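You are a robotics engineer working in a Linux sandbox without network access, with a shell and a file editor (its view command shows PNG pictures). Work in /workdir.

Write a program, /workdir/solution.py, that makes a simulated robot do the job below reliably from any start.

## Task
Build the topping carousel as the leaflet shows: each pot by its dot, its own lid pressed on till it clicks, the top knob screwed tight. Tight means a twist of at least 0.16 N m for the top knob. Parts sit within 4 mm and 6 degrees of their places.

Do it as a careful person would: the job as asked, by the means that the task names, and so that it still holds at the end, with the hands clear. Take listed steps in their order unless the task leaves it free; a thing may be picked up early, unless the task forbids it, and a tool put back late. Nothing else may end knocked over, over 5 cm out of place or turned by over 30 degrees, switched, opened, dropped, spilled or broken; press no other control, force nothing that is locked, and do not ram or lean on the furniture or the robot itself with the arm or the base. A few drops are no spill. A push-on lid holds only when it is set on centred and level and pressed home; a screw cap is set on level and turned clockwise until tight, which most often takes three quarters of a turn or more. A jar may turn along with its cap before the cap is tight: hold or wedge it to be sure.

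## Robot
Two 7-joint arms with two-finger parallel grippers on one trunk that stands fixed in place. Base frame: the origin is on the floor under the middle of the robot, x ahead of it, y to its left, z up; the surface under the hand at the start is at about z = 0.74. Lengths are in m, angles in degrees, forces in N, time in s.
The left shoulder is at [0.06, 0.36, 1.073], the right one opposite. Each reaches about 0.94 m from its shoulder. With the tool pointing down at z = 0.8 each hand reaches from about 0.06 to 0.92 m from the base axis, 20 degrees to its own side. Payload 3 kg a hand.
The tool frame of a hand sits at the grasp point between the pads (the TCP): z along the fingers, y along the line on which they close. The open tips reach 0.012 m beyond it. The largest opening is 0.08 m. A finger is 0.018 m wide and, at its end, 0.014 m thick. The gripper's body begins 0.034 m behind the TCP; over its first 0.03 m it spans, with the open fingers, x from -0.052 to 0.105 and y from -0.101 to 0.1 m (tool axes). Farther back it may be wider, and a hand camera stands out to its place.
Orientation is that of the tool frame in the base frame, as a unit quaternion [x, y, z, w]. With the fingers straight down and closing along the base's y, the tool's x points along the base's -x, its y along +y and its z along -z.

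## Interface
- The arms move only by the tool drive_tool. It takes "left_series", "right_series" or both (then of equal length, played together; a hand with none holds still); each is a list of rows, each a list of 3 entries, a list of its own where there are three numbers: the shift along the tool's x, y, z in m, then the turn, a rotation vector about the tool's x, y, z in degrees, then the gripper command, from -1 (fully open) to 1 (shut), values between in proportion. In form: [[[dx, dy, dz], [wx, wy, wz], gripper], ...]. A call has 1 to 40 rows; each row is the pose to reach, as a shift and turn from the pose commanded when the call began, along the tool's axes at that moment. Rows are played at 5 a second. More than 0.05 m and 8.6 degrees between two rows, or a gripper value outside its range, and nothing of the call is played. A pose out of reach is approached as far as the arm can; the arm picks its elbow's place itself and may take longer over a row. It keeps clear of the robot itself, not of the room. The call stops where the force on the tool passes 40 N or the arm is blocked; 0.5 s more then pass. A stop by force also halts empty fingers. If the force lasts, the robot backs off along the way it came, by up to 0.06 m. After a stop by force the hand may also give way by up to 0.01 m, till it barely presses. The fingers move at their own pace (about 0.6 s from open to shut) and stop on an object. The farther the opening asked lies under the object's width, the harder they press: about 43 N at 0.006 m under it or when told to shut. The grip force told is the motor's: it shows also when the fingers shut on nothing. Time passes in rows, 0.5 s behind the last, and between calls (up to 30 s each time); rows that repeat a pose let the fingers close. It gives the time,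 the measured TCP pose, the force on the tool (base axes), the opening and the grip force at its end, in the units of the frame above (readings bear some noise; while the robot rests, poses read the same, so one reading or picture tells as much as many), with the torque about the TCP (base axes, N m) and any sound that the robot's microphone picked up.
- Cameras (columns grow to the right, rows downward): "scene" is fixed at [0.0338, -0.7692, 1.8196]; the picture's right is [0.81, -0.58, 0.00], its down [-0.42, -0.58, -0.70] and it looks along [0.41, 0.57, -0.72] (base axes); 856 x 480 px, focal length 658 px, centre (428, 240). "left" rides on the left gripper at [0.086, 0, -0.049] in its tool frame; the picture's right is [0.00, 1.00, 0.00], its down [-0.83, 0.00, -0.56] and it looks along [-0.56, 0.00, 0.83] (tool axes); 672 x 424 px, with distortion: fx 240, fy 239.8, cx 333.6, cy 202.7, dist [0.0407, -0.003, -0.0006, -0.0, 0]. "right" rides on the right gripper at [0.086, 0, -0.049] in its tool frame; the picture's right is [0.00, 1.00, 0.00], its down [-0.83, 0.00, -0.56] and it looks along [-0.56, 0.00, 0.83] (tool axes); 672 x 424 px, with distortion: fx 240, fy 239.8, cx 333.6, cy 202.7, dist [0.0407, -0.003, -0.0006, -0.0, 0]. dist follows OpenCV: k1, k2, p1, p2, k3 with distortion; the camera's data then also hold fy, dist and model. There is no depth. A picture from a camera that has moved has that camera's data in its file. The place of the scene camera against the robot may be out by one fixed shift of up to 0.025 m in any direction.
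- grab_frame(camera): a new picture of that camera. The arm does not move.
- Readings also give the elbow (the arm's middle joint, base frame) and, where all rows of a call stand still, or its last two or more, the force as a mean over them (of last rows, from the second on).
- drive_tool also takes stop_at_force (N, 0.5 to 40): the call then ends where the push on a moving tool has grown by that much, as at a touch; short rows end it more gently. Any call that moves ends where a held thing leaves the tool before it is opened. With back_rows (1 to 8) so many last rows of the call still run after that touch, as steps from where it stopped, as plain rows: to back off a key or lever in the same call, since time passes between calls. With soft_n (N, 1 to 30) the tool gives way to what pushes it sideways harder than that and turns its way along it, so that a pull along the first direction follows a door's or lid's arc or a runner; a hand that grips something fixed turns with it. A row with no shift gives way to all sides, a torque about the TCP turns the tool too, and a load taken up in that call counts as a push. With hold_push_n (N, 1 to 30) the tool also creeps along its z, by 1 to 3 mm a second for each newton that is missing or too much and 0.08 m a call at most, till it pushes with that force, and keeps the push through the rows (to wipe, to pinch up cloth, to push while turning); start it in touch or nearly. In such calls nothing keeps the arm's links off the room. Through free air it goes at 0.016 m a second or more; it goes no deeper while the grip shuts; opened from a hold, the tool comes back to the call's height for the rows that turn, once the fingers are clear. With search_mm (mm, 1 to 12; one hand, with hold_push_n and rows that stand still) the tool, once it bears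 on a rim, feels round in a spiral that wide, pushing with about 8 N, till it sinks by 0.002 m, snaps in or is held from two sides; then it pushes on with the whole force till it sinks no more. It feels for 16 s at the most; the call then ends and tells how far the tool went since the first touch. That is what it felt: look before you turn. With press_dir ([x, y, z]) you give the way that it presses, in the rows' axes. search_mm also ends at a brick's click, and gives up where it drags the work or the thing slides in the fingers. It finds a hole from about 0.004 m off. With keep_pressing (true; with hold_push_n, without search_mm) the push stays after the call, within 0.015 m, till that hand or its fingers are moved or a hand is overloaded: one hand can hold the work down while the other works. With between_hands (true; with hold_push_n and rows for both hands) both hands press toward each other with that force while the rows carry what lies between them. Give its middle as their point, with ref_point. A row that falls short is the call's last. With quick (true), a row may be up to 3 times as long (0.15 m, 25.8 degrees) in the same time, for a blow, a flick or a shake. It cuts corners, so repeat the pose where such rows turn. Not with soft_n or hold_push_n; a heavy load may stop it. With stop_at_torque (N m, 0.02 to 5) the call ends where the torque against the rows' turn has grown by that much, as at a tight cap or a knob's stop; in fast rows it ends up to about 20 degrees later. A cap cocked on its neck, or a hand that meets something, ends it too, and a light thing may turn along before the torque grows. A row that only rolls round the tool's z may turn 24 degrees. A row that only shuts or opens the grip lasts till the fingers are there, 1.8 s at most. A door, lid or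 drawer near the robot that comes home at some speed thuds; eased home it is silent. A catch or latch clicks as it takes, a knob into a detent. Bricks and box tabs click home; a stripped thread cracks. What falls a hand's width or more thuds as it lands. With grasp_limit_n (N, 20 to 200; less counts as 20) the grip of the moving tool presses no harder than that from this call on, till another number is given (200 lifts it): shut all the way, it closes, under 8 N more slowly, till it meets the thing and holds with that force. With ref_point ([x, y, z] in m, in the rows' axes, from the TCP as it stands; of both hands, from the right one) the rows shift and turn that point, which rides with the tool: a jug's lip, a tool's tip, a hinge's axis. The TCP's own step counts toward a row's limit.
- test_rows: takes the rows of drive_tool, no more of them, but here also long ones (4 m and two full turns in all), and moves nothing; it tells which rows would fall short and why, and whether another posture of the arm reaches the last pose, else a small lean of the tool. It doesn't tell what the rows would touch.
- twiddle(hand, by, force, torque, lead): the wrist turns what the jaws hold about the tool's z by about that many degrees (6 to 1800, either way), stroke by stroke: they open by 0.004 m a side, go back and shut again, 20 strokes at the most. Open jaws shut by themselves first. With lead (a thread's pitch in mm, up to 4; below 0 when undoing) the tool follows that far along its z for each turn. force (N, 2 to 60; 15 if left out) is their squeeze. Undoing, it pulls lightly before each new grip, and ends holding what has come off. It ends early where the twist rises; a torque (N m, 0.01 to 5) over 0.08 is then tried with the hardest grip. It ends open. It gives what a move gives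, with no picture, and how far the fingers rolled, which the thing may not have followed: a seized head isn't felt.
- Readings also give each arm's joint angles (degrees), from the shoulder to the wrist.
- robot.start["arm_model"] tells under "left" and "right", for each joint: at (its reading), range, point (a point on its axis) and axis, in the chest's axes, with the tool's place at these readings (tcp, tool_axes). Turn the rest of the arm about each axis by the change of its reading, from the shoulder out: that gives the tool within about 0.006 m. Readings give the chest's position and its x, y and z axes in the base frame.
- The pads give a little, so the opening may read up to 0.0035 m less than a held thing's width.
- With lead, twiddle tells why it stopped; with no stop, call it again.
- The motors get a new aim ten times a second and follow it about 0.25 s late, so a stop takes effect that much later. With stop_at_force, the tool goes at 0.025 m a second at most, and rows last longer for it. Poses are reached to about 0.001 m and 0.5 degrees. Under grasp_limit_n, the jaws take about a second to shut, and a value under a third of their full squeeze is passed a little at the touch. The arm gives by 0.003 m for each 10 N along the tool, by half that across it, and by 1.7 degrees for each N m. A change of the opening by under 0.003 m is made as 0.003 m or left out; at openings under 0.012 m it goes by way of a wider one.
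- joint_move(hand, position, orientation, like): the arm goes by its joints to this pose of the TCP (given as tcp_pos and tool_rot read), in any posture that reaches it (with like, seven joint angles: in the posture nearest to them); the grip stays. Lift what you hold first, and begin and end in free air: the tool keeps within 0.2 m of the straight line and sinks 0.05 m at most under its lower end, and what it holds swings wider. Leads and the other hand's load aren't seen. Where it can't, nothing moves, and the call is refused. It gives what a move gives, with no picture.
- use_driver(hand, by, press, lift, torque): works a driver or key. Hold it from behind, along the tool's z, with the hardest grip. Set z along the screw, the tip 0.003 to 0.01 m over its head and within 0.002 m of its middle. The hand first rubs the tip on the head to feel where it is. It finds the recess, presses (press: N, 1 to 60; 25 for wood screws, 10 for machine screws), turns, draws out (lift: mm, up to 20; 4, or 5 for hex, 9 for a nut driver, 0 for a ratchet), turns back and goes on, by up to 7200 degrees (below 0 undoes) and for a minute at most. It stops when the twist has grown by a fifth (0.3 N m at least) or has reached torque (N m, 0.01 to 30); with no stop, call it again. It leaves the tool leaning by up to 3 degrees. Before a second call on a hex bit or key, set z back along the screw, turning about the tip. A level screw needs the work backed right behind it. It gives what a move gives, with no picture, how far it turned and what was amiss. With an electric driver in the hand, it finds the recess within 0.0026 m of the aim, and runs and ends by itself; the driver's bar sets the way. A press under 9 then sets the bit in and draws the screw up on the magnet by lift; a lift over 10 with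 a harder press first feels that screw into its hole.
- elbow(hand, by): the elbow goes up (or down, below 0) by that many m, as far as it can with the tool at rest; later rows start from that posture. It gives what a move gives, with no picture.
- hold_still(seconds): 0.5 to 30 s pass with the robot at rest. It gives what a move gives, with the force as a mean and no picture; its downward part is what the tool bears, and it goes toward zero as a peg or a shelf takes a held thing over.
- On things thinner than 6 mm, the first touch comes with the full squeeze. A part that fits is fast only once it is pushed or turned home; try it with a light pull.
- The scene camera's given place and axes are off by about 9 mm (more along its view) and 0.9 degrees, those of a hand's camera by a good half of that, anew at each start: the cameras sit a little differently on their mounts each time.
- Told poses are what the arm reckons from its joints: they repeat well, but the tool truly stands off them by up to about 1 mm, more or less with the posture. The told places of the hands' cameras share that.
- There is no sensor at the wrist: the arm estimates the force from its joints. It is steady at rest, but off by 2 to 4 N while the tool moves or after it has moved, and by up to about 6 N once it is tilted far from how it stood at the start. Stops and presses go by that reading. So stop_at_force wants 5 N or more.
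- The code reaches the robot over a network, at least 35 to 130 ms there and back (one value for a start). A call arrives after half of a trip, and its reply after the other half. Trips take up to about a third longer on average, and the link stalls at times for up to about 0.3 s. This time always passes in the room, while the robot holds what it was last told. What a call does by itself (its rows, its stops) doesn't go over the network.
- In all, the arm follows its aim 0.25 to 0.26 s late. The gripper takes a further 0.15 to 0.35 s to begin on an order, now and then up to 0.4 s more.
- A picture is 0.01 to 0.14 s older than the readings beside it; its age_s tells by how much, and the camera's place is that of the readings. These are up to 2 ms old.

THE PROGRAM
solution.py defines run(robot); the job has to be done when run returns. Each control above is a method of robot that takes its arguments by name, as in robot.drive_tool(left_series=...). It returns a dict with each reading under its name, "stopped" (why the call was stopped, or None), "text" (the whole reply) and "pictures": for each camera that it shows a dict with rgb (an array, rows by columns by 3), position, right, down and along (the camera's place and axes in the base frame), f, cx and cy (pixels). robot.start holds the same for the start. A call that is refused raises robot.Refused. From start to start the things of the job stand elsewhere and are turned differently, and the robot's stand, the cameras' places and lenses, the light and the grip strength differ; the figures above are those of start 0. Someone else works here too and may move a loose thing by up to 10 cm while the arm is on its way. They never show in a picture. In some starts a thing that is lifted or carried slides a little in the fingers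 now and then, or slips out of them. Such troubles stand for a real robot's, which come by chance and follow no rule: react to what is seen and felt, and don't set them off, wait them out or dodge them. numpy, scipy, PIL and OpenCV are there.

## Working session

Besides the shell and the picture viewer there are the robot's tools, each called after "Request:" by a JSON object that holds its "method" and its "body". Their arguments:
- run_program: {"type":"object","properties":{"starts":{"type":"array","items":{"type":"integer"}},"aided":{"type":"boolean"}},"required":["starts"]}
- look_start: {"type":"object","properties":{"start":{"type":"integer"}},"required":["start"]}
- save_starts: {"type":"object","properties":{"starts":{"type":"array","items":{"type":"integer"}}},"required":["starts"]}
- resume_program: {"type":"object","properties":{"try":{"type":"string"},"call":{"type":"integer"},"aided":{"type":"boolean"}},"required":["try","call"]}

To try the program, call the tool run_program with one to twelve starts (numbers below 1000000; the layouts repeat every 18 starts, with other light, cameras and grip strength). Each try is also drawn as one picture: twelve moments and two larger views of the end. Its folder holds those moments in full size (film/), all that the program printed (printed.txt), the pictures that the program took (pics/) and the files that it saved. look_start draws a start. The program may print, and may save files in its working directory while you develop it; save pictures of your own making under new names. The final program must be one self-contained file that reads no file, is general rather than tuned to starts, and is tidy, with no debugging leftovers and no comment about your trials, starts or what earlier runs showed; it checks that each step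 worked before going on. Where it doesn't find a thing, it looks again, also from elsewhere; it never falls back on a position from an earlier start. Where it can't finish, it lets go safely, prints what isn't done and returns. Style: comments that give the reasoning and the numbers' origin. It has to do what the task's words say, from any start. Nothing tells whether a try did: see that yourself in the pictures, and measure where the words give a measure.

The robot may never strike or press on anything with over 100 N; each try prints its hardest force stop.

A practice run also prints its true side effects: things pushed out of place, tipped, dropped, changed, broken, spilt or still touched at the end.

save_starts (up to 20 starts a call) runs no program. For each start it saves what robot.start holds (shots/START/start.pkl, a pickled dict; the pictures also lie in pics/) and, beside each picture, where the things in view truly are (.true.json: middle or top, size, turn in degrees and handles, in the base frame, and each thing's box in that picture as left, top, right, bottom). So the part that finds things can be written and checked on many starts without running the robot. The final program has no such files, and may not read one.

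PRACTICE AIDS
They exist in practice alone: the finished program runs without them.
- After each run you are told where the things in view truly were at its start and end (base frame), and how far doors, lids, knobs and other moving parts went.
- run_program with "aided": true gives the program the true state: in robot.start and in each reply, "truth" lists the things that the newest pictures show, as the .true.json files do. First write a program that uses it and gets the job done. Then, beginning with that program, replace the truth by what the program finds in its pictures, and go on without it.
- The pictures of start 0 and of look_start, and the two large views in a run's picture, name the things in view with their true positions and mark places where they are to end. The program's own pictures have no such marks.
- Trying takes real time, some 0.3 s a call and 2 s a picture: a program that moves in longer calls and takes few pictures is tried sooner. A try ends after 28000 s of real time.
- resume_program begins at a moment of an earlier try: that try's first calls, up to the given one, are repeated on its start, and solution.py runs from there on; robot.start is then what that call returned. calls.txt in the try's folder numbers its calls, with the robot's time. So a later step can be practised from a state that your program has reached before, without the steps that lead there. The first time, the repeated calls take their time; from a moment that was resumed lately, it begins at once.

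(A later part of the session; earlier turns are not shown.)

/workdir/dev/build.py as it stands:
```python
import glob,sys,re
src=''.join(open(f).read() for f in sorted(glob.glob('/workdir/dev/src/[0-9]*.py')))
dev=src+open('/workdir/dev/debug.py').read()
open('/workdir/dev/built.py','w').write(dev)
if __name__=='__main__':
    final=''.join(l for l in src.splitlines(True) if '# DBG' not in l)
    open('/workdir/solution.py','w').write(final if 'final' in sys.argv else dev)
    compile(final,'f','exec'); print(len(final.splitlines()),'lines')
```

```bash
cd /workdir && cat dev/src/30_vision*
```

```text
# ---------------------------------------------------------------------------- the hand

OPEN = 0.08


def finger_boxes(width):
    """Both fingers as boxes (x, y, z from; x, y, z to): pad, slanted middle and root."""
    one = np.array([(-0.0095, 0, -0.006, 0.0095, 0.0145, 0.012),
                    (-0.0105, 0, -0.014, 0.0105, 0.020, -0.006),
                    (-0.0105, 0.008, -0.034, 0.0105, 0.025, -0.014)])
    one[:, [1, 4]] += width / 2
    return np.vstack([one, one[:, [0, 4, 2, 3, 1, 5]] * [1, -1, 1, 1, -1, 1]])


# Palm, the block opposite the camera, the camera on its stick, and the wrist.
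BODY_BOXES = np.array([(-0.032, -0.102, -0.1, 0.032, 0.102, -0.034),
                       (-0.054, -0.045, -0.13, 0.0, 0.045, -0.044),
                       (0.072, -0.026, -0.09, 0.112, 0.026, -0.034),
                       (0.0, -0.02, -0.115, 0.1, 0.02, -0.08),
                       (-0.05, -0.05, -0.27, 0.05, 0.05, -0.1)])


def corners(box):
    return np.array(list(itertools.product(*box.reshape(2, 3).T)))


# ---------------------------------------------------------------------------- seeing

# Hue (degrees), least saturation and least brightness of each colour after white balance.
# The ranges take in both a pot and its filling.
HUES = {"red": (-12, 11, 0.55, 0.2), "orange": (17, 35, 0.66, 0.5),
        "yellow": (41, 58, 0.55, 0.5), "green": (66, 150, 0.35, 0.12),
        "purple": (-105, -24, 0.27, 0.2), "brass": (30, 52, 0.55, 0.25),
        "wood": (27, 42, 0.42, 0.35)}
TABLE_TINT = np.array([1.12, 1.0, 0.82])       # the table's colour when marble shows neutral


class Camera:
    """What is learnt about a hand camera: its true seat on the mount and its tint."""

    def __init__(self, picture, tcp, tool):
        eye, axes = self.told(picture)
        self.eye_in_tool, self.axes_in_tool = (eye - tcp) @ tool, tool.T @ axes
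        self.shift, self.turn, self.gain = np.zeros(3), np.eye(3), np.ones(3)
        self.doubt = 0.01                      # how far the seat may still be off

    @staticmethod
    def told(picture):
        axes = np.column_stack([picture["right"], picture["down"], picture["along"]])
        return np.array(picture["position"], float), Rotation.from_matrix(axes).as_matrix()


class View:
    """A picture with the camera's place and the pose of the hand that took it."""

    def __init__(self, picture, camera, width):
        self.camera, self.width = camera, width
        self.told_eye, self.told_axes = camera.told(picture)
        self.tool = self.told_axes @ camera.axes_in_tool.T
        self.tcp = self.told_eye - self.tool @ camera.eye_in_tool
        self.focal = np.array([picture["f"], picture.get("fy", picture["f"])])
        self.centre = np.array([picture["cx"], picture["cy"]])
        self.lens = np.array(picture.get("dist", np.zeros(5)), float)
        self.image = cv2.GaussianBlur(picture["rgb"].astype(np.float32), (0, 0), 0.7)
        self.tensor = None
        self.refresh()

    def refresh(self):
        """Take over the camera's latest calibration."""
        self.eye = self.told_eye + self.told_axes @ self.camera.shift
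        self.axes = self.told_axes @ self.camera.turn
        self.paints = {}
        # The fingers, and the palm's rounded edge as it shows at the picture's border.
        self.hand = (np.vstack([finger_boxes(self.width), (-0.03, -0.1, -0.04, 0.012, 0.1, -0.034)])
                     + self.camera.doubt * np.array([-1, -1, -1, 1, 1, 1]))
        self.free = np.ones(self.image.shape[:2], np.uint8)
        for box in self.hand:
            outline = self.project(self.tcp + corners(box) @ self.tool.T)
            cv2.fillConvexPoly(self.free, cv2.convexHull(outline.round().astype(np.int32)), 0)

    def project(self, points):
        local = (points - self.eye) @ self.axes
        depth = np.maximum(local[..., 2], 1e-3)
        x, y = np.clip(local[..., 0] / depth, -3, 3), np.clip(local[..., 1] / depth, -3, 3)
        k1, k2, p1, p2, k3 = self.lens
        r2 = x * x + y * y
        bounded = np.minimum(r2, 4)            # the lens formula folds back far outside the frame
        scale = 1 + bounded * (k1 + bounded * (k2 + bounded * k3))
        return np.stack([x * scale + 2 * p1 * x * y + p2 * (r2 + 2 * x * x),
                         y * scale + 2 * p2 * x * y + p1 * (r2 + 2 * y * y)],
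                        -1) * self.focal + self.centre

    @staticmethod
    def sample(image, pixels, mode=cv2.INTER_LINEAR):
        grid = pixels.reshape(pixels.shape[0], -1, 2).astype(np.float32)
        values = cv2.remap(image, grid, None, mode)
        return values.reshape(pixels.shape[:-1] + image.shape[2:])

    def sees(self, points):
        """Which points lie in the frame and not behind the hand."""
        pixels = self.project(points)
        framed = ((pixels > 4) & (pixels < np.array(self.free.shape[::-1]) - 5)).all(1)
        eye, ray = (self.eye - self.tcp) @ self.tool, (points - self.eye) @ self.tool
        walls = (self.hand.reshape(-1, 2, 3) - eye) / (ray[:, None, None] + 1e-12)
        enters, leaves = walls.min(2).max(2), walls.max(2).min(2)
        return framed & ~((enters < np.minimum(leaves, 1)) & (leaves > 0)).any(1)

    def paint(self, colour):
        """How well each pixel matches a named colour, from 0 to 1."""
        if not self.paints:
            balanced = self.image * self.camera.gain.astype(np.float32)
            hue, saturation, value = cv2.split(cv2.cvtColor(balanced, cv2.COLOR_RGB2HSV))
            # The cameras set their exposure themselves: brightness counts against the picture's.
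            self.paints["hsv"] = wrap(hue), saturation, value / np.median(value[::4, ::4])
        if colour not in self.paints:
            hue, saturation, value = self.paints["hsv"]
            if colour == "black":
                match = ramp(value, 0.5, 0.33) * ramp(saturation, 0.6, 0.4)
            elif colour == "slate":
                match = ramp(abs(wrap(hue - 210)), 45, 30) * ramp(saturation, 0.05, 0.15)
            elif colour == "white":
                match = ramp(saturation, 0.22, 0.13) * ramp(value, 0.6, 0.9)
            else:
                low, high, strong, bright = HUES[colour]
                match = (ramp(hue, low - 6, low) * ramp(hue, high + 6, high)
                         * ramp(saturation, strong - 0.12, strong) * ramp(value, bright / 2, bright))
            self.paints[colour] = match.astype(np.float32)
        return self.paints[colour]

    def normals(self, points, tangents):
        pixels = self.project(points)
        along = self.project(points + 1e-4 * tangents) - pixels
        along /= np.linalg.norm(along, axis=1)[:, None] + 1e-12
        return pixels, along, along[:, ::-1] * [1, -1]

    def find_edges(self, points, tangents, reach):
        """For each model point, how many pixels away the nearest clear edge runs."""
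        pixels, along, normal = self.normals(points, tangents)
        steps = np.arange(-reach - 1, reach + 1.01, 0.5)
        probes = (pixels[:, None, None] + normal[:, None, None] * steps[:, None, None]
                  + along[:, None, None] * np.array([[-1.2], [0], [1.2]]))
        colours = self.sample(self.image, probes, cv2.INTER_CUBIC).mean(2)
        slope = np.linalg.norm(colours[:, 2:] - colours[:, :-2], axis=2)
        before, here, after, steps = slope[:, :-2], slope[:, 1:-1], slope[:, 2:], steps[2:-2]
        merit = np.where((here >= before) & (here >= after), here, 0) * np.exp(-(steps / reach) ** 2)
        best = np.arange(len(points)), merit.argmax(1)
        bend = np.minimum(before[best] - 2 * here[best] + after[best], -1e-6)
        offset = steps[best[1]] + np.clip(0.25 * (before[best] - after[best]) / bend, -0.5, 0.5)
        # The grain of these cameras makes slopes of about 2 grey levels a pixel.
        return offset, normal, ramp(here[best], 2, 7) * (merit[best] > 0)

    def edge_match(self, points, tangents, shifts):
        """How well the picture's edges run along the model's, summed, at each shift."""
        if self.tensor is None:
            soft = cv2.GaussianBlur(self.image, (0, 0), 0.7)
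            gx, gy = (cv2.Sobel(soft, cv2.CV_32F, *order, scale=0.125) for order in ((1, 0), (0, 1)))
            tensor = np.stack([(gx * gx - gy * gy).sum(2), 2 * (gx * gy).sum(2)], -1)
            self.tensor = tensor / ((gx * gx + gy * gy).sum(2) + 5 ** 2)[..., None]
        normal = self.normals(points, tangents)[2]
        doubled = np.c_[normal[:, 0] ** 2 - normal[:, 1] ** 2, 2 * normal.prod(1)]
        return (self.sample(self.tensor, self.project(points + shifts[:, None])) * doubled).sum((1, 2))


def adjust(views, things, slack, others=(), reaches=(4, 2.5, 1.5, 1.5), camera=None, yaw=0):
    """Move things until their outlines lie on the edges of the pictures.

    slack says how far they are expected to be off: along and about x, y and z, with these
    axes turned by yaw. If a camera is named, its seat on the mount is fitted as well.
    """
    spread = np.r_[slack[:3], np.radians(slack[3:])] + 1e-7
    frame = np.kron(np.eye(2), about_z(yaw))
    seat = np.diag([0.008 ** -2] * 3 + [np.radians(1) ** -2] * 3)   # as the description gives it
    stiffness = block_diag(*[frame @ np.diag(spread ** -2) @ frame.T] * len(things),
                           *[seat] * bool(camera))
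    moved = np.zeros(len(stiffness))
    for reach in reaches:
        blocks = []
        for view, (index, thing) in itertools.product(views, enumerate(things)):
            points, tangents = thing.outline(view, others)
            if len(points) < 8:
                continue
            offset, normal, weight = view.find_edges(points, tangents, reach)
            probes = view.project(points[:, None] + 1e-5 * np.vstack([np.zeros(3), np.eye(3)]))
            pull = np.einsum("nij,nj->ni", probes[:, 1:] - probes[:, :1], normal) / 1e-5
            slopes, columns = np.c_[pull, np.cross(points - thing.pos, pull)], 6 * index + np.arange(6)
            if camera:
                slopes = np.c_[slopes, -pull @ view.told_axes,
                               -np.cross(points - view.eye, pull) @ view.axes]
                columns = np.r_[columns, len(moved) - 6 + np.arange(6)]
            blocks.append((columns, slopes, offset, weight))
        step = np.zeros(len(moved))
        for _ in range(6):                     # reweighting lets stray edges drop out
            system, load = stiffness.copy(), -stiffness @ moved
            for columns, slopes, offset, weight in blocks:
                miss = (offset - slopes @ step[columns]) / (0.4 * reach)
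                weighted = slopes.T * weight / (1 + miss ** 2) ** 2
                system[np.ix_(columns, columns)] += weighted @ slopes
                load[columns] += weighted @ offset
            step = np.linalg.solve(system, load)
        moved += step
        for thing, change in zip(things, step.reshape(-1, 6)):
            thing.pos = thing.pos + change[:3]
            thing.rot = Rotation.from_rotvec(change[3:]).as_matrix() @ thing.rot
        if camera:
            camera.shift = camera.shift + step[-6:-3]
            camera.turn = camera.turn @ Rotation.from_rotvec(step[-3:]).as_matrix()
            for view in views:
                view.refresh()


def align(views, thing, span, others=(), turns=(0,), lifts=(0,), step=0.002):
    """Put a thing where, within span, its outline best meets edges."""
    line = np.arange(-span, span + 1e-6, step)
    shifts = np.array(list(itertools.product(line, line, lifts)))
    start, best = thing.rot, (-np.inf, np.zeros(3), thing.rot)
    for turn in turns:
        thing.rot = about_z(turn) @ start
        total, count = np.zeros(len(shifts)), 0
        for view in views:
            points, tangents = thing.outline(view, others)
            if len(points) >= 8:
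                every = 1 + len(points) // 160
                total += view.edge_match(points[::every], tangents[::every], shifts)
                count += len(points[::every])
        # Where the pictures can't decide, the present estimate wins.
        score = (total / (count + 10) - 0.03 * np.linalg.norm(shifts, axis=1) / span
                 - 0.001 * abs(turn))
        if score.max() > best[0]:
            best = score.max(), shifts[score.argmax()], thing.rot
    thing.pos, thing.rot = thing.pos + best[1], best[2]


def evidence(views, thing, others=()):
    """How well a thing's edges and its colour show where it is thought to be (each 0 to 1)."""
    edges, colours = [0.0, 15.0], [0.0, 3.0]   # a few points alone prove nothing
    discs = np.vstack([circle(radius * part, z)[::2, :3] for radius, z in thing.shape.core
                       for part in (0.55, 0.9)])
    for view in views:
        points, tangents = thing.outline(view, others)
        if len(points) >= 8:
            match = view.edge_match(points, tangents, np.zeros((1, 3)))
            edges = np.add(edges, [match[0], len(points)])
        points = thing.to_base(discs)
        points = points[view.sees(points) & thing.in_the_open(points, view, others)]
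        if len(points):
            match = view.sample(view.paint(thing.colour), view.project(points))
            colours = np.add(colours, [match.sum(), len(match)])
    return edges[0] / edges[1], colours[0] / colours[1]


class Floor:
    """Pictures laid onto a grid over the part of the table that the arms can reach."""

    STEP = 0.004

    def __init__(self, views):
        self.views, self.pixels = views, {}
        self.x, self.y = np.meshgrid(np.arange(0.2, 1.06, self.STEP),
                                     np.arange(-0.75, 1.1, self.STEP), indexing="ij")

    def seen(self, view, image, z):
        """A picture laid onto the level z, and where it has anything to tell."""
        if (view, z) not in self.pixels:
            pixels = view.project(np.stack([self.x, self.y, z + 0 * self.x], -1))
            # Flatter than some 35 degrees, things hide one another too much.
            steep = ramp(np.hypot(self.x - view.eye[0], self.y - view.eye[1]) / (view.eye[2] - z), 1.5, 0.8)
            weight = view.sample(view.free, pixels) * steep
            self.pixels[view, z] = pixels.astype(np.float32), weight.astype(np.float32)
        pixels, weight = self.pixels[view, z]
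        return view.sample(image, pixels), weight

    def mean(self, colour, z):
        maps = [self.seen(view, view.paint(colour), z) for view in self.views]
        return sum(m * weight for m, weight in maps) / (sum(weight for _, weight in maps) + 0.1)

    def smooth(self, values, radius, half_length=0.0, yaw=0.0):
        """The mean over a disc, or over a bar with round ends."""
        line = np.arange(-int((radius + half_length) / self.STEP), 1) * self.STEP
        x, y = np.meshgrid(*[np.r_[line, -line[-2::-1]]] * 2, indexing="ij")
        along, across = np.tensordot(about_z(-yaw)[:2, :2], [x, y], 1)
        kernel = np.hypot(np.maximum(abs(along) - half_length, 0), across) <= radius
        return cv2.filter2D(values, -1, (kernel / kernel.sum()).astype(np.float32))

    def near(self, place, radius):
        return np.hypot(self.x - place[0], self.y - place[1]) < radius

    def candidates(self, thing, level, allowed, count):
        """Places and yaws where the views show the thing's colour through its whole
        height, and not all round it."""
        cuts = [(radius, self.mean(thing.colour, level + z)) for radius, z in thing.shape.core]
        half_length, yaws = (TIER_WELL, range(0, 180, 15)) if thing.kind == "tier" else (0, [0])
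        scores = []
        for yaw in yaws:
            inside = [self.smooth(cut, radius, half_length, yaw) for radius, cut in cuts]
            round_about = self.smooth(cuts[-1][1], cuts[-1][0] + 0.025, half_length, yaw)
            scores.append((np.mean(inside, 0) + np.min(inside, 0)) / 2 - 0.7 * round_about)
        score, found = np.max(scores, 0) * allowed, []
        while len(found) < count and score.max() > 0.05:
            best = np.unravel_index(score.argmax(), score.shape)
            place = np.array([self.x[best], self.y[best], level])
            found.append((place, yaws[np.argmax([layer[best] for layer in scores])]))
            score[self.near(place, 0.03)] = 0
        return found
```

```bash
cd /workdir && cat dev/src/40_arm* dev/src/50_table* dev/src/60_job* dev/lib.py
```

```text
# ---------------------------------------------------------------------------- moving

class Chain:
    """An arm's joints, to judge poses before the arm is sent there."""

    def __init__(self, model, chest):
        self.at, self.range = np.radians(model["at"]), np.array(model["range"], float)
        self.points = np.array(model["point"]) + chest
        self.axes = np.array(model["axis"]) / np.linalg.norm(model["axis"], axis=1)[:, None]
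        self.cross = np.cross(np.eye(3), self.axes[:, None])
        self.tcp = np.array(model["tcp"]) + chest
        self.tool = Rotation.from_matrix(np.transpose(model["tool_axes"])).as_matrix()
        self.shoulder, self.sense = self.points[0], -np.sign(self.axes[0, 2])

    def forward(self, angles):
        turn, shift = np.tile(np.eye(3), (len(angles), 1, 1)), np.zeros((len(angles), 3))
        points, axes = [], []
        for point, axis, cross, angle in zip(self.points, self.axes, self.cross, (angles - self.at).T):
            points.append(turn @ point + shift)
            axes.append(turn @ axis)
            angle = angle[:, None, None]
            turn = turn @ (np.eye(3) + np.sin(angle) * cross + (1 - np.cos(angle)) * (cross @ cross))
            shift = points[-1] - turn @ point
        return turn @ self.tcp + shift, turn @ self.tool, np.stack(points, 1), np.stack(axes, 1)

    def solve(self, tcps, yaws, tools):
        """How strained the arm is at each pose (infinite if out of reach), and where its
        joints lie. The elbow is kept up, which is how the arm carries it."""
        azimuth = np.arctan2(*(tcps - self.shoulder).T[1::-1])
        angles = np.tile(np.radians([0, 30, 0, 110, 0, 50, 0]), (len(tcps), 1))
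        angles[:, 0], angles[:, 6] = -self.sense * azimuth, self.sense * (np.radians(yaws) - azimuth)
        for damping in [1e-3] * 7 + [3e-5] * 7:
            tcp, tool, points, axes = self.forward(angles)
            # A radian counts as 0.2 m, the length of hand and wrist.
            twist = Rotation.from_matrix(tools @ tool.transpose(0, 2, 1)).as_rotvec()
            error = np.c_[tcps - tcp, 0.2 * twist]
            slopes = np.concatenate([np.cross(axes, tcp[:, None] - points), 0.2 * axes], 2)
            slopes[:, 2] = 0
            normal = slopes.transpose(0, 2, 1) @ slopes + damping * np.eye(6)
            change = (slopes @ np.linalg.solve(normal, error[..., None]))[..., 0]
            angles += change / np.maximum(1, abs(change).max(1) / 0.4)[:, None]
            angles[:, 3] = np.maximum(angles[:, 3], np.radians(28))
        angles = np.degrees(angles)
        # The controller stops stretching at an elbow of 33 degrees; the other margins allow
        # for its picking a slightly different posture.
        limits = self.range + np.array([[20], [10], [0], [31], [20], [15], [22]]) * [1, -1]
        spare = np.minimum(angles - limits[:, 0], limits[:, 1] - angles)
        strain = (ramp(spare, 25, 0) ** 2).sum(1)
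        feasible = (np.linalg.norm(error, axis=1) < 0.002) & (spare > 0).all(1)
        return np.where(feasible, strain, np.inf), points


class Arm:
    """One arm. Rows count from the pose last commanded, which no reply tells, so it is
    tracked here as the aim."""

    def __init__(self, robot, side):
        self.robot, self.side = robot, side
        self.chain = Chain(robot.start["arm_model"][side], np.array(robot.start["chest position"]))
        self.heard = ""
        self.read(robot.start)
        self.aim, self.aim_tool, self.opening = self.tcp, self.tool, OPEN
        picture = robot.start["pictures"].get(side) or self.picture()
        self.camera = Camera(picture, self.tcp, self.tool)
        self.parked = False
        self.held = None

    def read(self, reply):
        self.tcp = np.array(reply[f"{self.side}_tcp_pos"])
        self.tool = Rotation.from_quat(reply[f"{self.side}_tool_rot"]).as_matrix()
        self.width = reply[f"{self.side}_width"]
        self.force = np.array(reply[f"{self.side}_contact_force"])
        self.joints = reply[f"{self.side}_joint angles"]
        self.heard += str(reply.get("heard") or "")

    def picture(self):
        return self.robot.grab_frame(camera=self.side)["pictures"][self.side]

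    def look(self):
        return View(self.picture(), self.camera, self.width)

    def angles(self):
        """Yaw and pitch of the aim. The yaw counts on past 180 as the last joint does."""
        rough = bearing(self.aim - self.chain.shoulder) + self.chain.sense * self.joints[6]
        yaw = rough + wrap(bearing(self.aim_tool[:, 1]) - 90 - rough)
        return yaw, np.degrees(np.arcsin(self.aim_tool[:, 2] @ heading(yaw)))

    def rows(self, places, tools):
        turns = Rotation.from_matrix(self.aim_tool.T @ tools).as_rotvec(degrees=True)
        grip = float(np.clip(1 - 2 * self.opening / OPEN, -1, 1))
        return {f"{self.side}_series": [[shift.tolist(), turn.tolist(), grip] for shift, turn
                                        in zip((places - self.aim) @ self.aim_tool, turns)]}

    def move(self, place=None, yaw=None, pitch=None, opening=None, step=0.045, rest=0, **options):
        """Go in a straight line, then stay for some rows. True if a touch ended the move."""
        start, origin = np.array([*self.aim, *self.angles()]), self.aim
        goal = start.copy()
        for part, value in ((slice(3), place), (3, yaw), (4, pitch)):
            goal[part] = start[part] if value is None else value
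        self.opening = self.opening if opening is None else opening
        self.parked = False
        way = goal - start
        # A row may turn 8.6 degrees; 7 leaves room to take out a small sideways lean.
        count = int(max(np.linalg.norm(way[:3]) / step, np.linalg.norm(way[3:]) / 7)) + 1
        poses = start + np.minimum(np.arange(1, count + rest + 1) / count, 1)[:, None] * way
        # A call takes 40 rows, and its turns have to stay under half a turn.
        calls = int(max(len(poses) / 40.01, np.linalg.norm(way[3:]) / 160)) + 1
        for part in np.array_split(poses, calls):
            tools = tool_rotation(part[:, 3], part[:, 4])
            reply = self.robot.drive_tool(**self.rows(part[:, :3], tools), **options)
            self.read(reply)
            self.aim, self.aim_tool = part[-1, :3], tools[-1]
            note(self, reply, goal, options)  # DBG
            stopped = reply["stopped"]
            if stopped and "row's line" in stopped:
                along = way[:3] / (np.linalg.norm(way[:3]) + 1e-9)
                self.aim = origin + along * (along @ (self.tcp - origin))
            elif stopped or "out of reach" in reply["text"]:
                self.aim, self.aim_tool = self.tcp, self.tool
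            else:
                self.follow_reading()
            if self.held and self.width < self.held.shape.width - 0.006:
                raise Trouble("it slipped out of the fingers")
            if "out of reach" in reply["text"]:
                raise Trouble("a pose was out of reach")
            if stopped and not options:
                raise Trouble(stopped)
            if stopped:
                return True
        return False

    def follow_reading(self):
        """The tool scatters by 0.5 mm about the commanded pose, so a reading corrects the aim
        only in part, unless they differ by much more, as they do after a push."""
        gap = self.tcp - self.aim
        turn = Rotation.from_matrix(self.tool @ self.aim_tool.T).as_rotvec()
        self.aim = self.aim + gap * (1 if np.linalg.norm(gap) > 0.003 else 0.15)
        turn *= 1 if np.linalg.norm(turn) > np.radians(2) else 0.15
        self.aim_tool = Rotation.from_rotvec(turn).as_matrix() @ self.aim_tool

    def feel(self, z, step=0.0015, force=6):
        """Lower the TCP to z, or till it touches. Contacts are stiff (3.3 N a mm) and a stop
        comes 0.3 s late, hence the short steps."""
        return self.move(at_height(self.aim, z), step=step, stop_at_force=force)

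    def can_follow(self, poses):
        """Ask the robot whether it reaches these poses (x, y, z, yaw, pitch) in turn."""
        poses, fine = [np.array([*self.aim, *self.angles()]), *np.array(poses)], []
        for start, goal in itertools.pairwise(poses):
            count = int(abs(goal - start)[3:].max() / 60) + 1
            fine += [start + (goal - start) * (i + 1) / count for i in range(count)]
        fine = np.array(fine)
        reply = self.robot.test_rows(**self.rows(fine[:, :3], tool_rotation(fine[:, 3], fine[:, 4])))
        note("test", poses[1:], reply["text"])  # DBG
        return "fall short" not in reply["text"]


# ---------------------------------------------------------------------------- the table

LEAFLET_HEIGHT, LEAFLET_LEAN = 0.27, 0.52      # it goes back 0.52 m for each m up
STANDING = (0.004, 0.004, 0.0015, 0, 0, 0)     # slack of a thing that stands on a known level


class Table:
    """The parts, and the room that there is between them."""

    def __init__(self):
        kinds = [("foot", "white"), ("ring", "black"), ("turntable", "wood"), ("spacer", "black"),
                 ("tier", "wood"), ("knob", "brass"), ("bottle", "green"), ("bottle", "red"),
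                 *itertools.product(("pot", "lid"), DOTS)]
        self.things = [Thing(kind, colour) for kind, colour in kinds]
        self.trays = []                        # the corners of each
        self.fixed = np.zeros((0, 3))          # points on the trays' rims and on the leaflet
        self.left_end = self.far_end = np.inf  # there are walls beyond these
        self.floor = self.open_top = self.bare = None

    def __getitem__(self, name):
        return next(thing for thing in self.things if thing.name == name)

    def known(self):
        return [thing for thing in self.things if thing.pos is not None]

    def level(self, place):
        on_tray = any(cv2.pointPolygonTest(tray, (float(place[0]), float(place[1])), False) > 0
                      for tray in self.trays)
        return TABLE_Z + TRAY_FLOOR * on_tray

    def read_room(self, views):
        """Find the trays, the leaflet and the table's ends."""
        floor = self.floor = Floor(views)
        self.trays, rims = [], []
        slate = floor.smooth(floor.mean("slate", TABLE_Z + TRAY_RIM), 0.005) > 0.4
        for patch in self.patches(floor, slate, 0.012):
            middle, size, angle = cv2.minAreaRect(patch)
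            self.trays.append(cv2.boxPoints((middle, size, angle)))
            rim = cv2.boxPoints((middle, np.subtract(size, 0.006), angle))
            rims += [np.linspace(a, b, 40) for a, b in zip(rim, np.roll(rim, 1, 0))]
        fixed = [np.c_[rim, np.full(len(rim), TABLE_Z + TRAY_RIM)] for rim in rims]

        # The table's grain runs along y and stripes it every 0.02 m; walls and floor have none.
        grain = np.zeros(floor.x.shape, np.float32)
        for view in views:
            shade, weight = floor.seen(view, np.log(view.image.sum(2) + 1), TABLE_Z)
            stripes = (cv2.GaussianBlur(shade, (0, 0), sigmaX=2, sigmaY=0.6)
                       - cv2.GaussianBlur(shade, (0, 0), sigmaX=2, sigmaY=2.0))
            whole = cv2.erode(np.float32(weight > 0.5), np.ones((9, 9)))
            grain = np.maximum(grain, cv2.medianBlur(abs(stripes), 5) * whole)
        grained = floor.smooth(np.float32(grain > 0.007), 0.012) > 0.5
        rows = floor.y[0, grained[(floor.x[:, 0] > 0.3) & (floor.x[:, 0] < 0.65)].mean(0) > 0.6]
        right_end, self.left_end = rows.min(), rows.max()
        self.open_top = (floor.y > right_end) & (floor.y < self.left_end)

        # The leaflet is the white patch behind the turntable; its foot is the near border.
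        white = (floor.mean("white", TABLE_Z) > 0.5) & (floor.x > self["turntable"].pos[0] + 0.1)
        self.far_end = floor.x.max()
        for patch in self.patches(floor, white & self.open_top, 0.015):
            front = np.percentile(patch[:, 0], 0.5)
            low, high = np.percentile(patch[patch[:, 0] < front + 0.025, 1], [0, 100])
            y, rise = np.meshgrid(np.arange(low - 0.01, high + 0.02, 0.012),
                                  np.arange(0, LEAFLET_HEIGHT, 0.012))
            fixed.append(np.c_[front + LEAFLET_LEAN * rise.ravel(), y.ravel(), TABLE_Z + rise.ravel()])
            self.open_top &= ~((floor.x > front) & (floor.y > low) & (floor.y < high))
            self.far_end = front + LEAFLET_LEAN * LEAFLET_HEIGHT + 0.02
            note("leaflet", front, low, high)  # DBG
        self.fixed = np.vstack([self.fixed[:0], *fixed])
        off_trays = np.ones(floor.x.shape, np.uint8)
        for tray in self.trays:
            cells = (tray - [floor.x[0, 0], floor.y[0, 0]])[:, ::-1] / floor.STEP
            cv2.fillConvexPoly(off_trays, cells.round().astype(np.int32), 0)
        self.bare = ((floor.smooth(np.float32(off_trays * self.open_top), 0.06) > 0.999)
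                     & (floor.smooth(np.float32(grained), 0.08) > 0.85))
        note("room", right_end, self.left_end, self.far_end, [tray.round(3).tolist() for tray in self.trays])  # DBG

    @staticmethod
    def patches(floor, mask, least_area):
        joined = cv2.morphologyEx(np.uint8(mask), cv2.MORPH_CLOSE, np.ones((5, 5)))
        count, labels = cv2.connectedComponents(joined)
        patches = [np.float32(np.c_[floor.x[labels == i], floor.y[labels == i]]) for i in range(1, count)]
        return [patch for patch in patches if len(patch) * floor.STEP ** 2 > least_area]

    def confirm(self, views, thing, span, slack=STANDING, turns=(0,), lifts=(0,)):
        """Fit a thing that should be about where it was last known. False if it is not there."""
        before = thing.pos, thing.rot
        align(views, thing, span, self.known(), turns, lifts)
        adjust(views, [thing], slack, self.known())
        edges, colour = evidence(views, thing, self.known())
        note("confirm", thing.name, thing.pos, (thing.pos - before[0]) * 1000, "yaw %.1f tilt %.1f e %.2f c %.2f" % (thing.yaw, np.degrees(np.arccos(min(1, thing.rot[2, 2]))), edges, colour))  # DBG
        if edges > 0.22 and colour > 0.3:
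            return True
        thing.pos, thing.rot = before
        return False

    def search(self, views, things):
        """Find things whose places are not known, anywhere that the views show."""
        floor, trials = Floor(views), []
        for thing in things:
            thing.pos = None
        allowed = np.ones(floor.x.shape, bool) if self.open_top is None else self.open_top.copy()
        for other in self.known():
            for x, y, radius, _, _ in other.cylinders():
                allowed &= ~floor.near((x, y), radius + 0.004)
        for thing in things:
            for place, yaw in floor.candidates(thing, TABLE_Z + TRAY_FLOOR / 2, allowed, 6):
                trial = Thing(thing.kind, thing.colour)
                trial.pos, trial.rot = at_height(place, self.level(place)), about_z(yaw)
                near = [view for view in views if apart(view.eye, place) < 1.2 * (view.eye[2] - TABLE_Z)]
                turns = {"tier": range(-9, 10, 3), "turntable": range(0, 60, 4)}.get(thing.kind, [0])
                align(near, trial, 0.009, self.known(), turns, step=0.003)
                align(near, trial, 0.002, self.known(), step=0.001)
                edges, colour = evidence(near, trial, self.known())
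                note("  trial", thing.name, trial.pos, "e %.2f c %.2f" % (edges, colour))  # DBG
                if edges > 0.22 and colour > 0.3:
                    trials.append((edges * np.sqrt(colour), thing, trial, near))
        for _, thing, trial, near in sorted(trials, key=lambda entry: -entry[0]):
            clash = any(apart(other.pos, trial.pos) < 0.8 * (other.shape.profile[0, 0] + trial.shape.profile[0, 0])
                        for other in self.known())
            if thing.pos is None and not clash:
                thing.pos, thing.rot = trial.pos, trial.rot
                adjust(near, [thing], self.slack(thing), self.known(), reaches=(2.5, 1.5))
                if thing.kind == "turntable":
                    self.read_dots(near)
                note("found", thing.name, thing.pos, thing.yaw, _)  # DBG

    @staticmethod
    def slack(thing):
        return (*STANDING[:5], 5) if thing.kind in ("tier", "turntable") else STANDING

    def read_dots(self, views):
        """The turntable's outline repeats every 60 degrees; the dots' colours tell its yaw."""
        turntable = self["turntable"]
        dots = turntable.to_base([DOT_CIRCLE * heading(60 * i) + 0.014 * UP for i in range(6)])
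        votes = np.zeros((6, 6))
        for view in views:
            shown = view.sees(dots) & turntable.in_the_open(dots, view, self.known())
            votes += [view.sample(view.paint(colour), view.project(dots)) * shown for colour in DOTS]
        scores = [np.trace(np.roll(votes, -steps, 1)) for steps in range(6)]
        note("dots", np.round(scores, 1))  # DBG
        if max(scores) > scores[0] + 1:
            turntable.rot = about_z(60 * np.argmax(scores)) @ turntable.rot

    def judge(self, arm, poses, width, skip=(), load=None):
        """For poses (x, y, z, yaw, pitch): the arm's strain and the least gap to anything.

        load is a held thing and how far its underside hangs below the TCP.
        """
        tcps, tools = poses[:, :3], tool_rotation(poses[:, 3], poses[:, 4])
        strain, joints = arm.chain.solve(tcps, poses[:, 3], tools)
        points = np.vstack([self.fixed, *(thing.to_base(SKINS[thing.kind]) for thing in self.known()
                                          if thing not in skip)])
        boxes = np.vstack([finger_boxes(width), BODY_BOXES])
        middles, halves = (boxes[:, 3:] + boxes[:, :3]) / 2, (boxes[:, 3:] - boxes[:, :3]) / 2
        body = np.vstack([corners(box) for box in BODY_BOXES])
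        gaps = np.zeros(len(poses))
        for i in np.flatnonzero(np.isfinite(strain)):
            tcp, tool = tcps[i], tools[i]
            # Balls round the last joint, the wrist and the forearm.
            balls = np.vstack([joints[i, 6], np.linspace(joints[i, 4], joints[i, 3], 6)])
            radii = np.array([0.06] + [0.08] * 6)
            hull = tcp + body @ tool.T
            gap = [0.05, hull[:, 2].min() - TABLE_Z,
                   self.left_end + 0.015 - max(hull[:, 1].max(), (balls[:, 1] + radii).max()),
                   self.far_end - max(hull[:, 0].max(), (balls[:, 0] + radii).max())]
            high = points[points[:, 2] > min(hull[:, 2].min(), tcp[2] - 0.015) - 0.05]
            near = high[np.linalg.norm(high - tcp + 0.1 * tool[:, 2], axis=1) < 0.22]
            if len(near):
                outside = np.maximum(abs(((near - tcp) @ tool)[:, None] - middles) - halves, 0)
                gap.append(np.sqrt((outside ** 2).sum(2).min()))
            high = high[high[:, 2] > balls[:, 2].min() - 0.13]
            if len(high):
                gap.append((np.linalg.norm(high[:, None] - balls, axis=2) - radii).min())
            if load:
                thing, under = load
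                sideways = np.hypot(*(points - tcp).T[:2]) - thing.shape.radius
                below = tcp[2] - under - points[:, 2]
                gap.append(np.hypot(np.maximum(sideways, 0), np.maximum(below, 0)).min())
            gaps[i] = min(gap)
        return strain, gaps

    def free_spots(self, thing):
        """Bare places with room for the thing and the fingers, as far from others as can be."""
        spots = np.c_[self.floor.x[::5, ::5].ravel(), self.floor.y[::5, ::5].ravel()]
        spots = spots[self.bare[::5, ::5].ravel()]
        others = np.vstack([other.cylinders() for other in self.known() if other is not thing])
        room = (np.linalg.norm(spots[:, None] - others[:, :2], axis=2) - others[:, 2]).min(1)
        keep = room > thing.shape.radius + 0.045
        return np.c_[spots[keep], np.full(keep.sum(), TABLE_Z)], room[keep]


# ---------------------------------------------------------------------------- the job

LOOK_HEIGHT = 1.1        # at this height the hand is clear of everything on the table


class Job:
    def __init__(self, robot):
        self.robot, self.table = robot, Table()
        self.arms = [Arm(robot, "left"), Arm(robot, "right")]

    # ------------------------------------------------------------------------ getting about

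    def park(self, arm):
        """Draw a hand back to its own side, out of the other arm's way."""
        if not arm.parked:
            side = arm.chain.sense
            self.travel(arm, (0.33, 0.47 if side > 0 else -0.55, 1.15), 0 if side > 0 else -20, 0)
            arm.parked = True

    def take_turn(self, arm):
        for other in self.arms:
            if other is not arm:
                self.park(other)

    def route(self, arm, start, goal, width, load):
        """The lowest way between two poses that clears everything, as its corners.

        A thing that slips then has the least way to fall.
        """
        best = (-np.inf, None)
        skip = load[:1] if load else ()
        hub = (start + goal) / 2
        hub[:2] = arm.chain.shoulder[:2] + 0.47 * heading(np.clip(
            bearing(hub[:3] - arm.chain.shoulder) * arm.chain.sense, -60, 0) * arm.chain.sense)[:2]
        # If the straight way fails, the hand does its turning in front of the shoulder.
        for vias in ([], [np.r_[hub[:3], start[3:]], np.r_[hub[:3], goal[3:]]]):
            for level in np.arange(min(start[2], goal[2]), LOOK_HEIGHT + 0.06, 0.025):
                corners_ = np.array([start, *vias, goal])
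                corners_[:, 2] = np.maximum(corners_[:, 2], level)
                poses = np.vstack([np.linspace(a, b, int(np.max(abs(b - a) / [0.025, 0.025, 0.025, 12, 12])) + 2)
                                   for a, b in itertools.pairwise(corners_)])
                strain, gaps = self.table.judge(arm, poses, width, skip, load)
                reached = np.isfinite(strain)
                # The ends are given; between them the way should be no tighter than they are.
                merit = gaps[reached].min(initial=0.05) - 0.02 * (~reached[1:-1]).any()
                if merit > best[0] + 0.002:
                    best = merit, corners_
                if merit > 0.02:
                    return corners_
        return best[1]

    def travel(self, arm, place, yaw, pitch, opening=None):
        start, goal = np.array([*arm.aim, *arm.angles()]), np.array([*place, yaw, pitch])
        load = (arm.held, arm.under()) if arm.held else None
        for corner in [*self.route(arm, start, goal, arm.width if load else OPEN, load), goal]:
            if np.linalg.norm((corner - [*arm.aim, *arm.angles()]) / [1, 1, 1, 500, 500]) > 0.003:
                arm.move(corner[:3], *corner[3:], opening, rest=1)

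    def view_from(self, arm, eye, yaw, pitch):
        """Take a picture with the camera about there; a view cut short is still a view."""
        try:
            self.travel(arm, eye - tool_rotation(yaw, pitch) @ arm.camera.eye_in_tool, yaw, pitch, OPEN)
        except Trouble:
            pass
        return arm.look()

    def view_of(self, arm, place, distance, yaw, pitch):
        """A picture with this place in its middle, from nearby if the arm can't get just there."""
        axis = tool_rotation(yaw, pitch) @ arm.camera.axes_in_tool[:, 2]
        eye = place - distance * axis
        inward = -heading(bearing(eye - arm.chain.shoulder))
        eyes = eye + np.array([back * inward + rise * UP for rise in (0, 0.05, 0.1, 0.15)
                               for back in (0, 0.05, -0.05, 0.1, -0.1, 0.15, 0.2, 0.25, 0.3)])
        tcps = eyes - tool_rotation(yaw, pitch) @ arm.camera.eye_in_tool
        strain, gaps = self.table.judge(arm, np.c_[tcps, [[yaw, pitch]] * len(tcps)], OPEN)
        cost = np.linalg.norm(eyes - eye, axis=1) + 0.03 * strain + (gaps < 0.04)
        return self.view_from(arm, eyes[cost.argmin()], yaw, pitch) if cost.min() < 1 else arm.look()

    # ------------------------------------------------------------------------ the survey

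    def survey(self):
        """Look over the table with each hand, calibrate both cameras and find every part."""
        table, views = self.table, []
        for arm in self.arms:
            arm.move(at_height(arm.aim, max(arm.aim[2], LOOK_HEIGHT)))
        for arm in self.arms[::-1]:
            self.take_turn(arm)
            side = arm.chain.sense
            # The fingers hide one side of each picture, so the camera faces three ways.
            middle = 0.42 if side > 0 else -0.15
            own = [self.view_from(arm, np.array([x, middle + side * y, z]), -side * yaw, pitch)
                   for x, y, z, yaw, pitch in ((0.52, -0.02, 1.25, 0, -28), (0.62, 0.03, 1.22, 85, -25),
                                               (0.72, -0.1, 1.2, 160, -30))]
            self.balance(arm.camera, own)
            anchor = table["turntable" if side > 0 else "foot"]
            table.search(own, [anchor])
            if anchor.pos is None:
                raise Trouble(f"the {anchor.name} is not to be seen")
            # Close views at other leans tell the camera's shift from its turn.
            sight = anchor.pos + [0, 0 if side > 0 else -0.12, 0.02]
            own += [self.view_of(arm, sight + offset * heading(90 - side * yaw), distance, -side * yaw, pitch)
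                    for offset, distance, yaw, pitch in ((0.04, 0.33, 130, -5), (-0.04, 0.3, 70, -38),
                                                         (0.05, 0.33, 30, 5), (-0.05, 0.3, -25, -20))]
            for reaches in ((12, 9, 6, 4), (3, 2, 1.5)):
                adjust(own, [anchor], (0.02, 0.02, 0.002, 0, 0, 5), (), reaches, arm.camera)
            arm.camera.doubt = 0.003
            for view in own:
                view.refresh()
            note("seat", arm.side, arm.camera.shift * 1000, Rotation.from_matrix(arm.camera.turn).as_rotvec(degrees=True), evidence(own, anchor))  # DBG
            views += own
        table.read_dots(views)
        table.read_room(views)
        table.search(views, [thing for thing in table.things if thing.pos is None])
        for arm in self.arms:
            own = [view for view in views if view.camera is arm.camera]
            near = [thing for thing in table.known() if thing.kind not in ("knob", "spacer", "bottle")
                    and min(apart(view.eye, thing.pos) for view in own) < 0.25]
            adjust(own, near, (0.004, 0.004, 0.002, 0, 0, 5), table.known(), (2.5, 2, 1.5, 1.5), arm.camera)
            arm.camera.doubt = 0.0005
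            note("seat", arm.side, arm.camera.shift * 1000, Rotation.from_matrix(arm.camera.turn).as_rotvec(degrees=True))  # DBG
        self.views = views  # DBG

    @staticmethod
    def balance(camera, views):
        """Set the camera's white balance from the table, which fills most of its pictures."""
        pixels = np.vstack([view.image[::4, ::4][view.free[::4, ::4] > 0] for view in views])
        floor = Floor(views)
        near = (floor.x > 0.3) & (floor.x < 0.48) & (abs(floor.y - 0.15) < 0.45)
        laid = [floor.seen(view, view.image, TABLE_Z) for view in views]
        colour = np.median(np.vstack([image[near & (weight > 0.5)] for image, weight in laid]), 0)
        camera.gain = TABLE_TINT / (colour / colour[1])
        for view in views:
            view.refresh()


def run(robot):
    job = Job(robot)
    job.survey()
    return job  # DBG
import glob,pickle,json,time,sys,os
sys.path.insert(0,'/workdir/dev')
import build
from built import *
import built
from geo import tile
np.set_printoptions(precision=4,suppress=True,linewidth=170)
def lview(l,cam): return View(l['pic'],cam,l['w'])
def show(v,things,others=(),scale=3,pad=25,full=False,gain=1.0):
    P=[t.outline(v,others)[0] for t in things]; P=np.vstack(P); H,W=v.image.shape[:2]
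    uv=v.project(P) if len(P) else np.array([[0,0],[W,H]])
    lo=np.clip(uv.min(0)-pad,0,[W-10,H-10]).astype(int); hi=np.clip(uv.max(0)+pad,10,[W,H]).astype(int)
    if full: lo=np.array([0,0]); hi=np.array([W,H])
    im=np.clip(v.image*gain*(0.6+0.4*v.free[...,None]),0,255).astype(np.uint8)
    im=cv2.resize(im[lo[1]:hi[1],lo[0]:hi[0],::-1],None,fx=scale,fy=scale,interpolation=cv2.INTER_CUBIC)
    for q in (uv-lo+0.5)*scale-0.5: cv2.circle(im,(int(round(q[0])),int(round(q[1]))),1,(255,255,0),-1)
    return im[::-1,::-1].copy()
NAMES={'marble foot':'foot','bearing ring':'ring','turntable':'turntable','salsa pot':'red pot','sour cream pot':'white pot','guacamole pot':'green pot','cheese dip pot':'orange pot','pickled onion pot':'purple pot','sweet corn pot':'yellow pot','spacer column':'spacer','bottle tier':'tier','red sauce bottle':'red bottle','green sauce bottle':'green bottle'}
def truth(lst): return {NAMES.get(t['name'],t['name']):np.array([t['centre'][0],t['centre'][1],t['foot_top_z'][0]]) for t in lst}

class End(Exception): pass
class Replay:
    replay=True
    class Refused(Exception): pass
    def __init__(s,d):
        s.d=d; s.start,s.calls=pickle.load(open(d+'/calls.pkl','rb')); s.i=0
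        s.files=[f for f in sorted(glob.glob(d+'/pics/*.png'),key=lambda f:int(os.path.basename(f).split('_')[0])) if int(os.path.basename(f).split('_')[0])>0]
        s.pic={i:f for i,f in zip([i for i,c in enumerate(s.calls) if c[0]=='grab_frame'],s.files)}
    def picture(s,i):
        c=s.calls[i][1]['camera']; return dict(s.calls[i][2]['pictures'][c],rgb=cv2.imread(s.pic[i])[:,:,::-1].copy())
    def __getattr__(s,name):
        def call(**kw):
            if s.i>=len(s.calls) or s.calls[s.i][0]!=name: raise End(f'{s.i} {name}')
            r=dict(s.calls[s.i][2])
            if name=='grab_frame': r['pictures']={kw['camera']:s.picture(s.i)}
            s.i+=1; return r
        return call
# A stand-in that follows the rows exactly, to check the control flow without the simulator.
class Ideal:
    replay=True
    class Refused(Exception): pass
    def __init__(s,n):
        s.start=pickle.load(open(f'/workdir/shots/{n}/start.pkl','rb')); s.state=dict(s.start)
```

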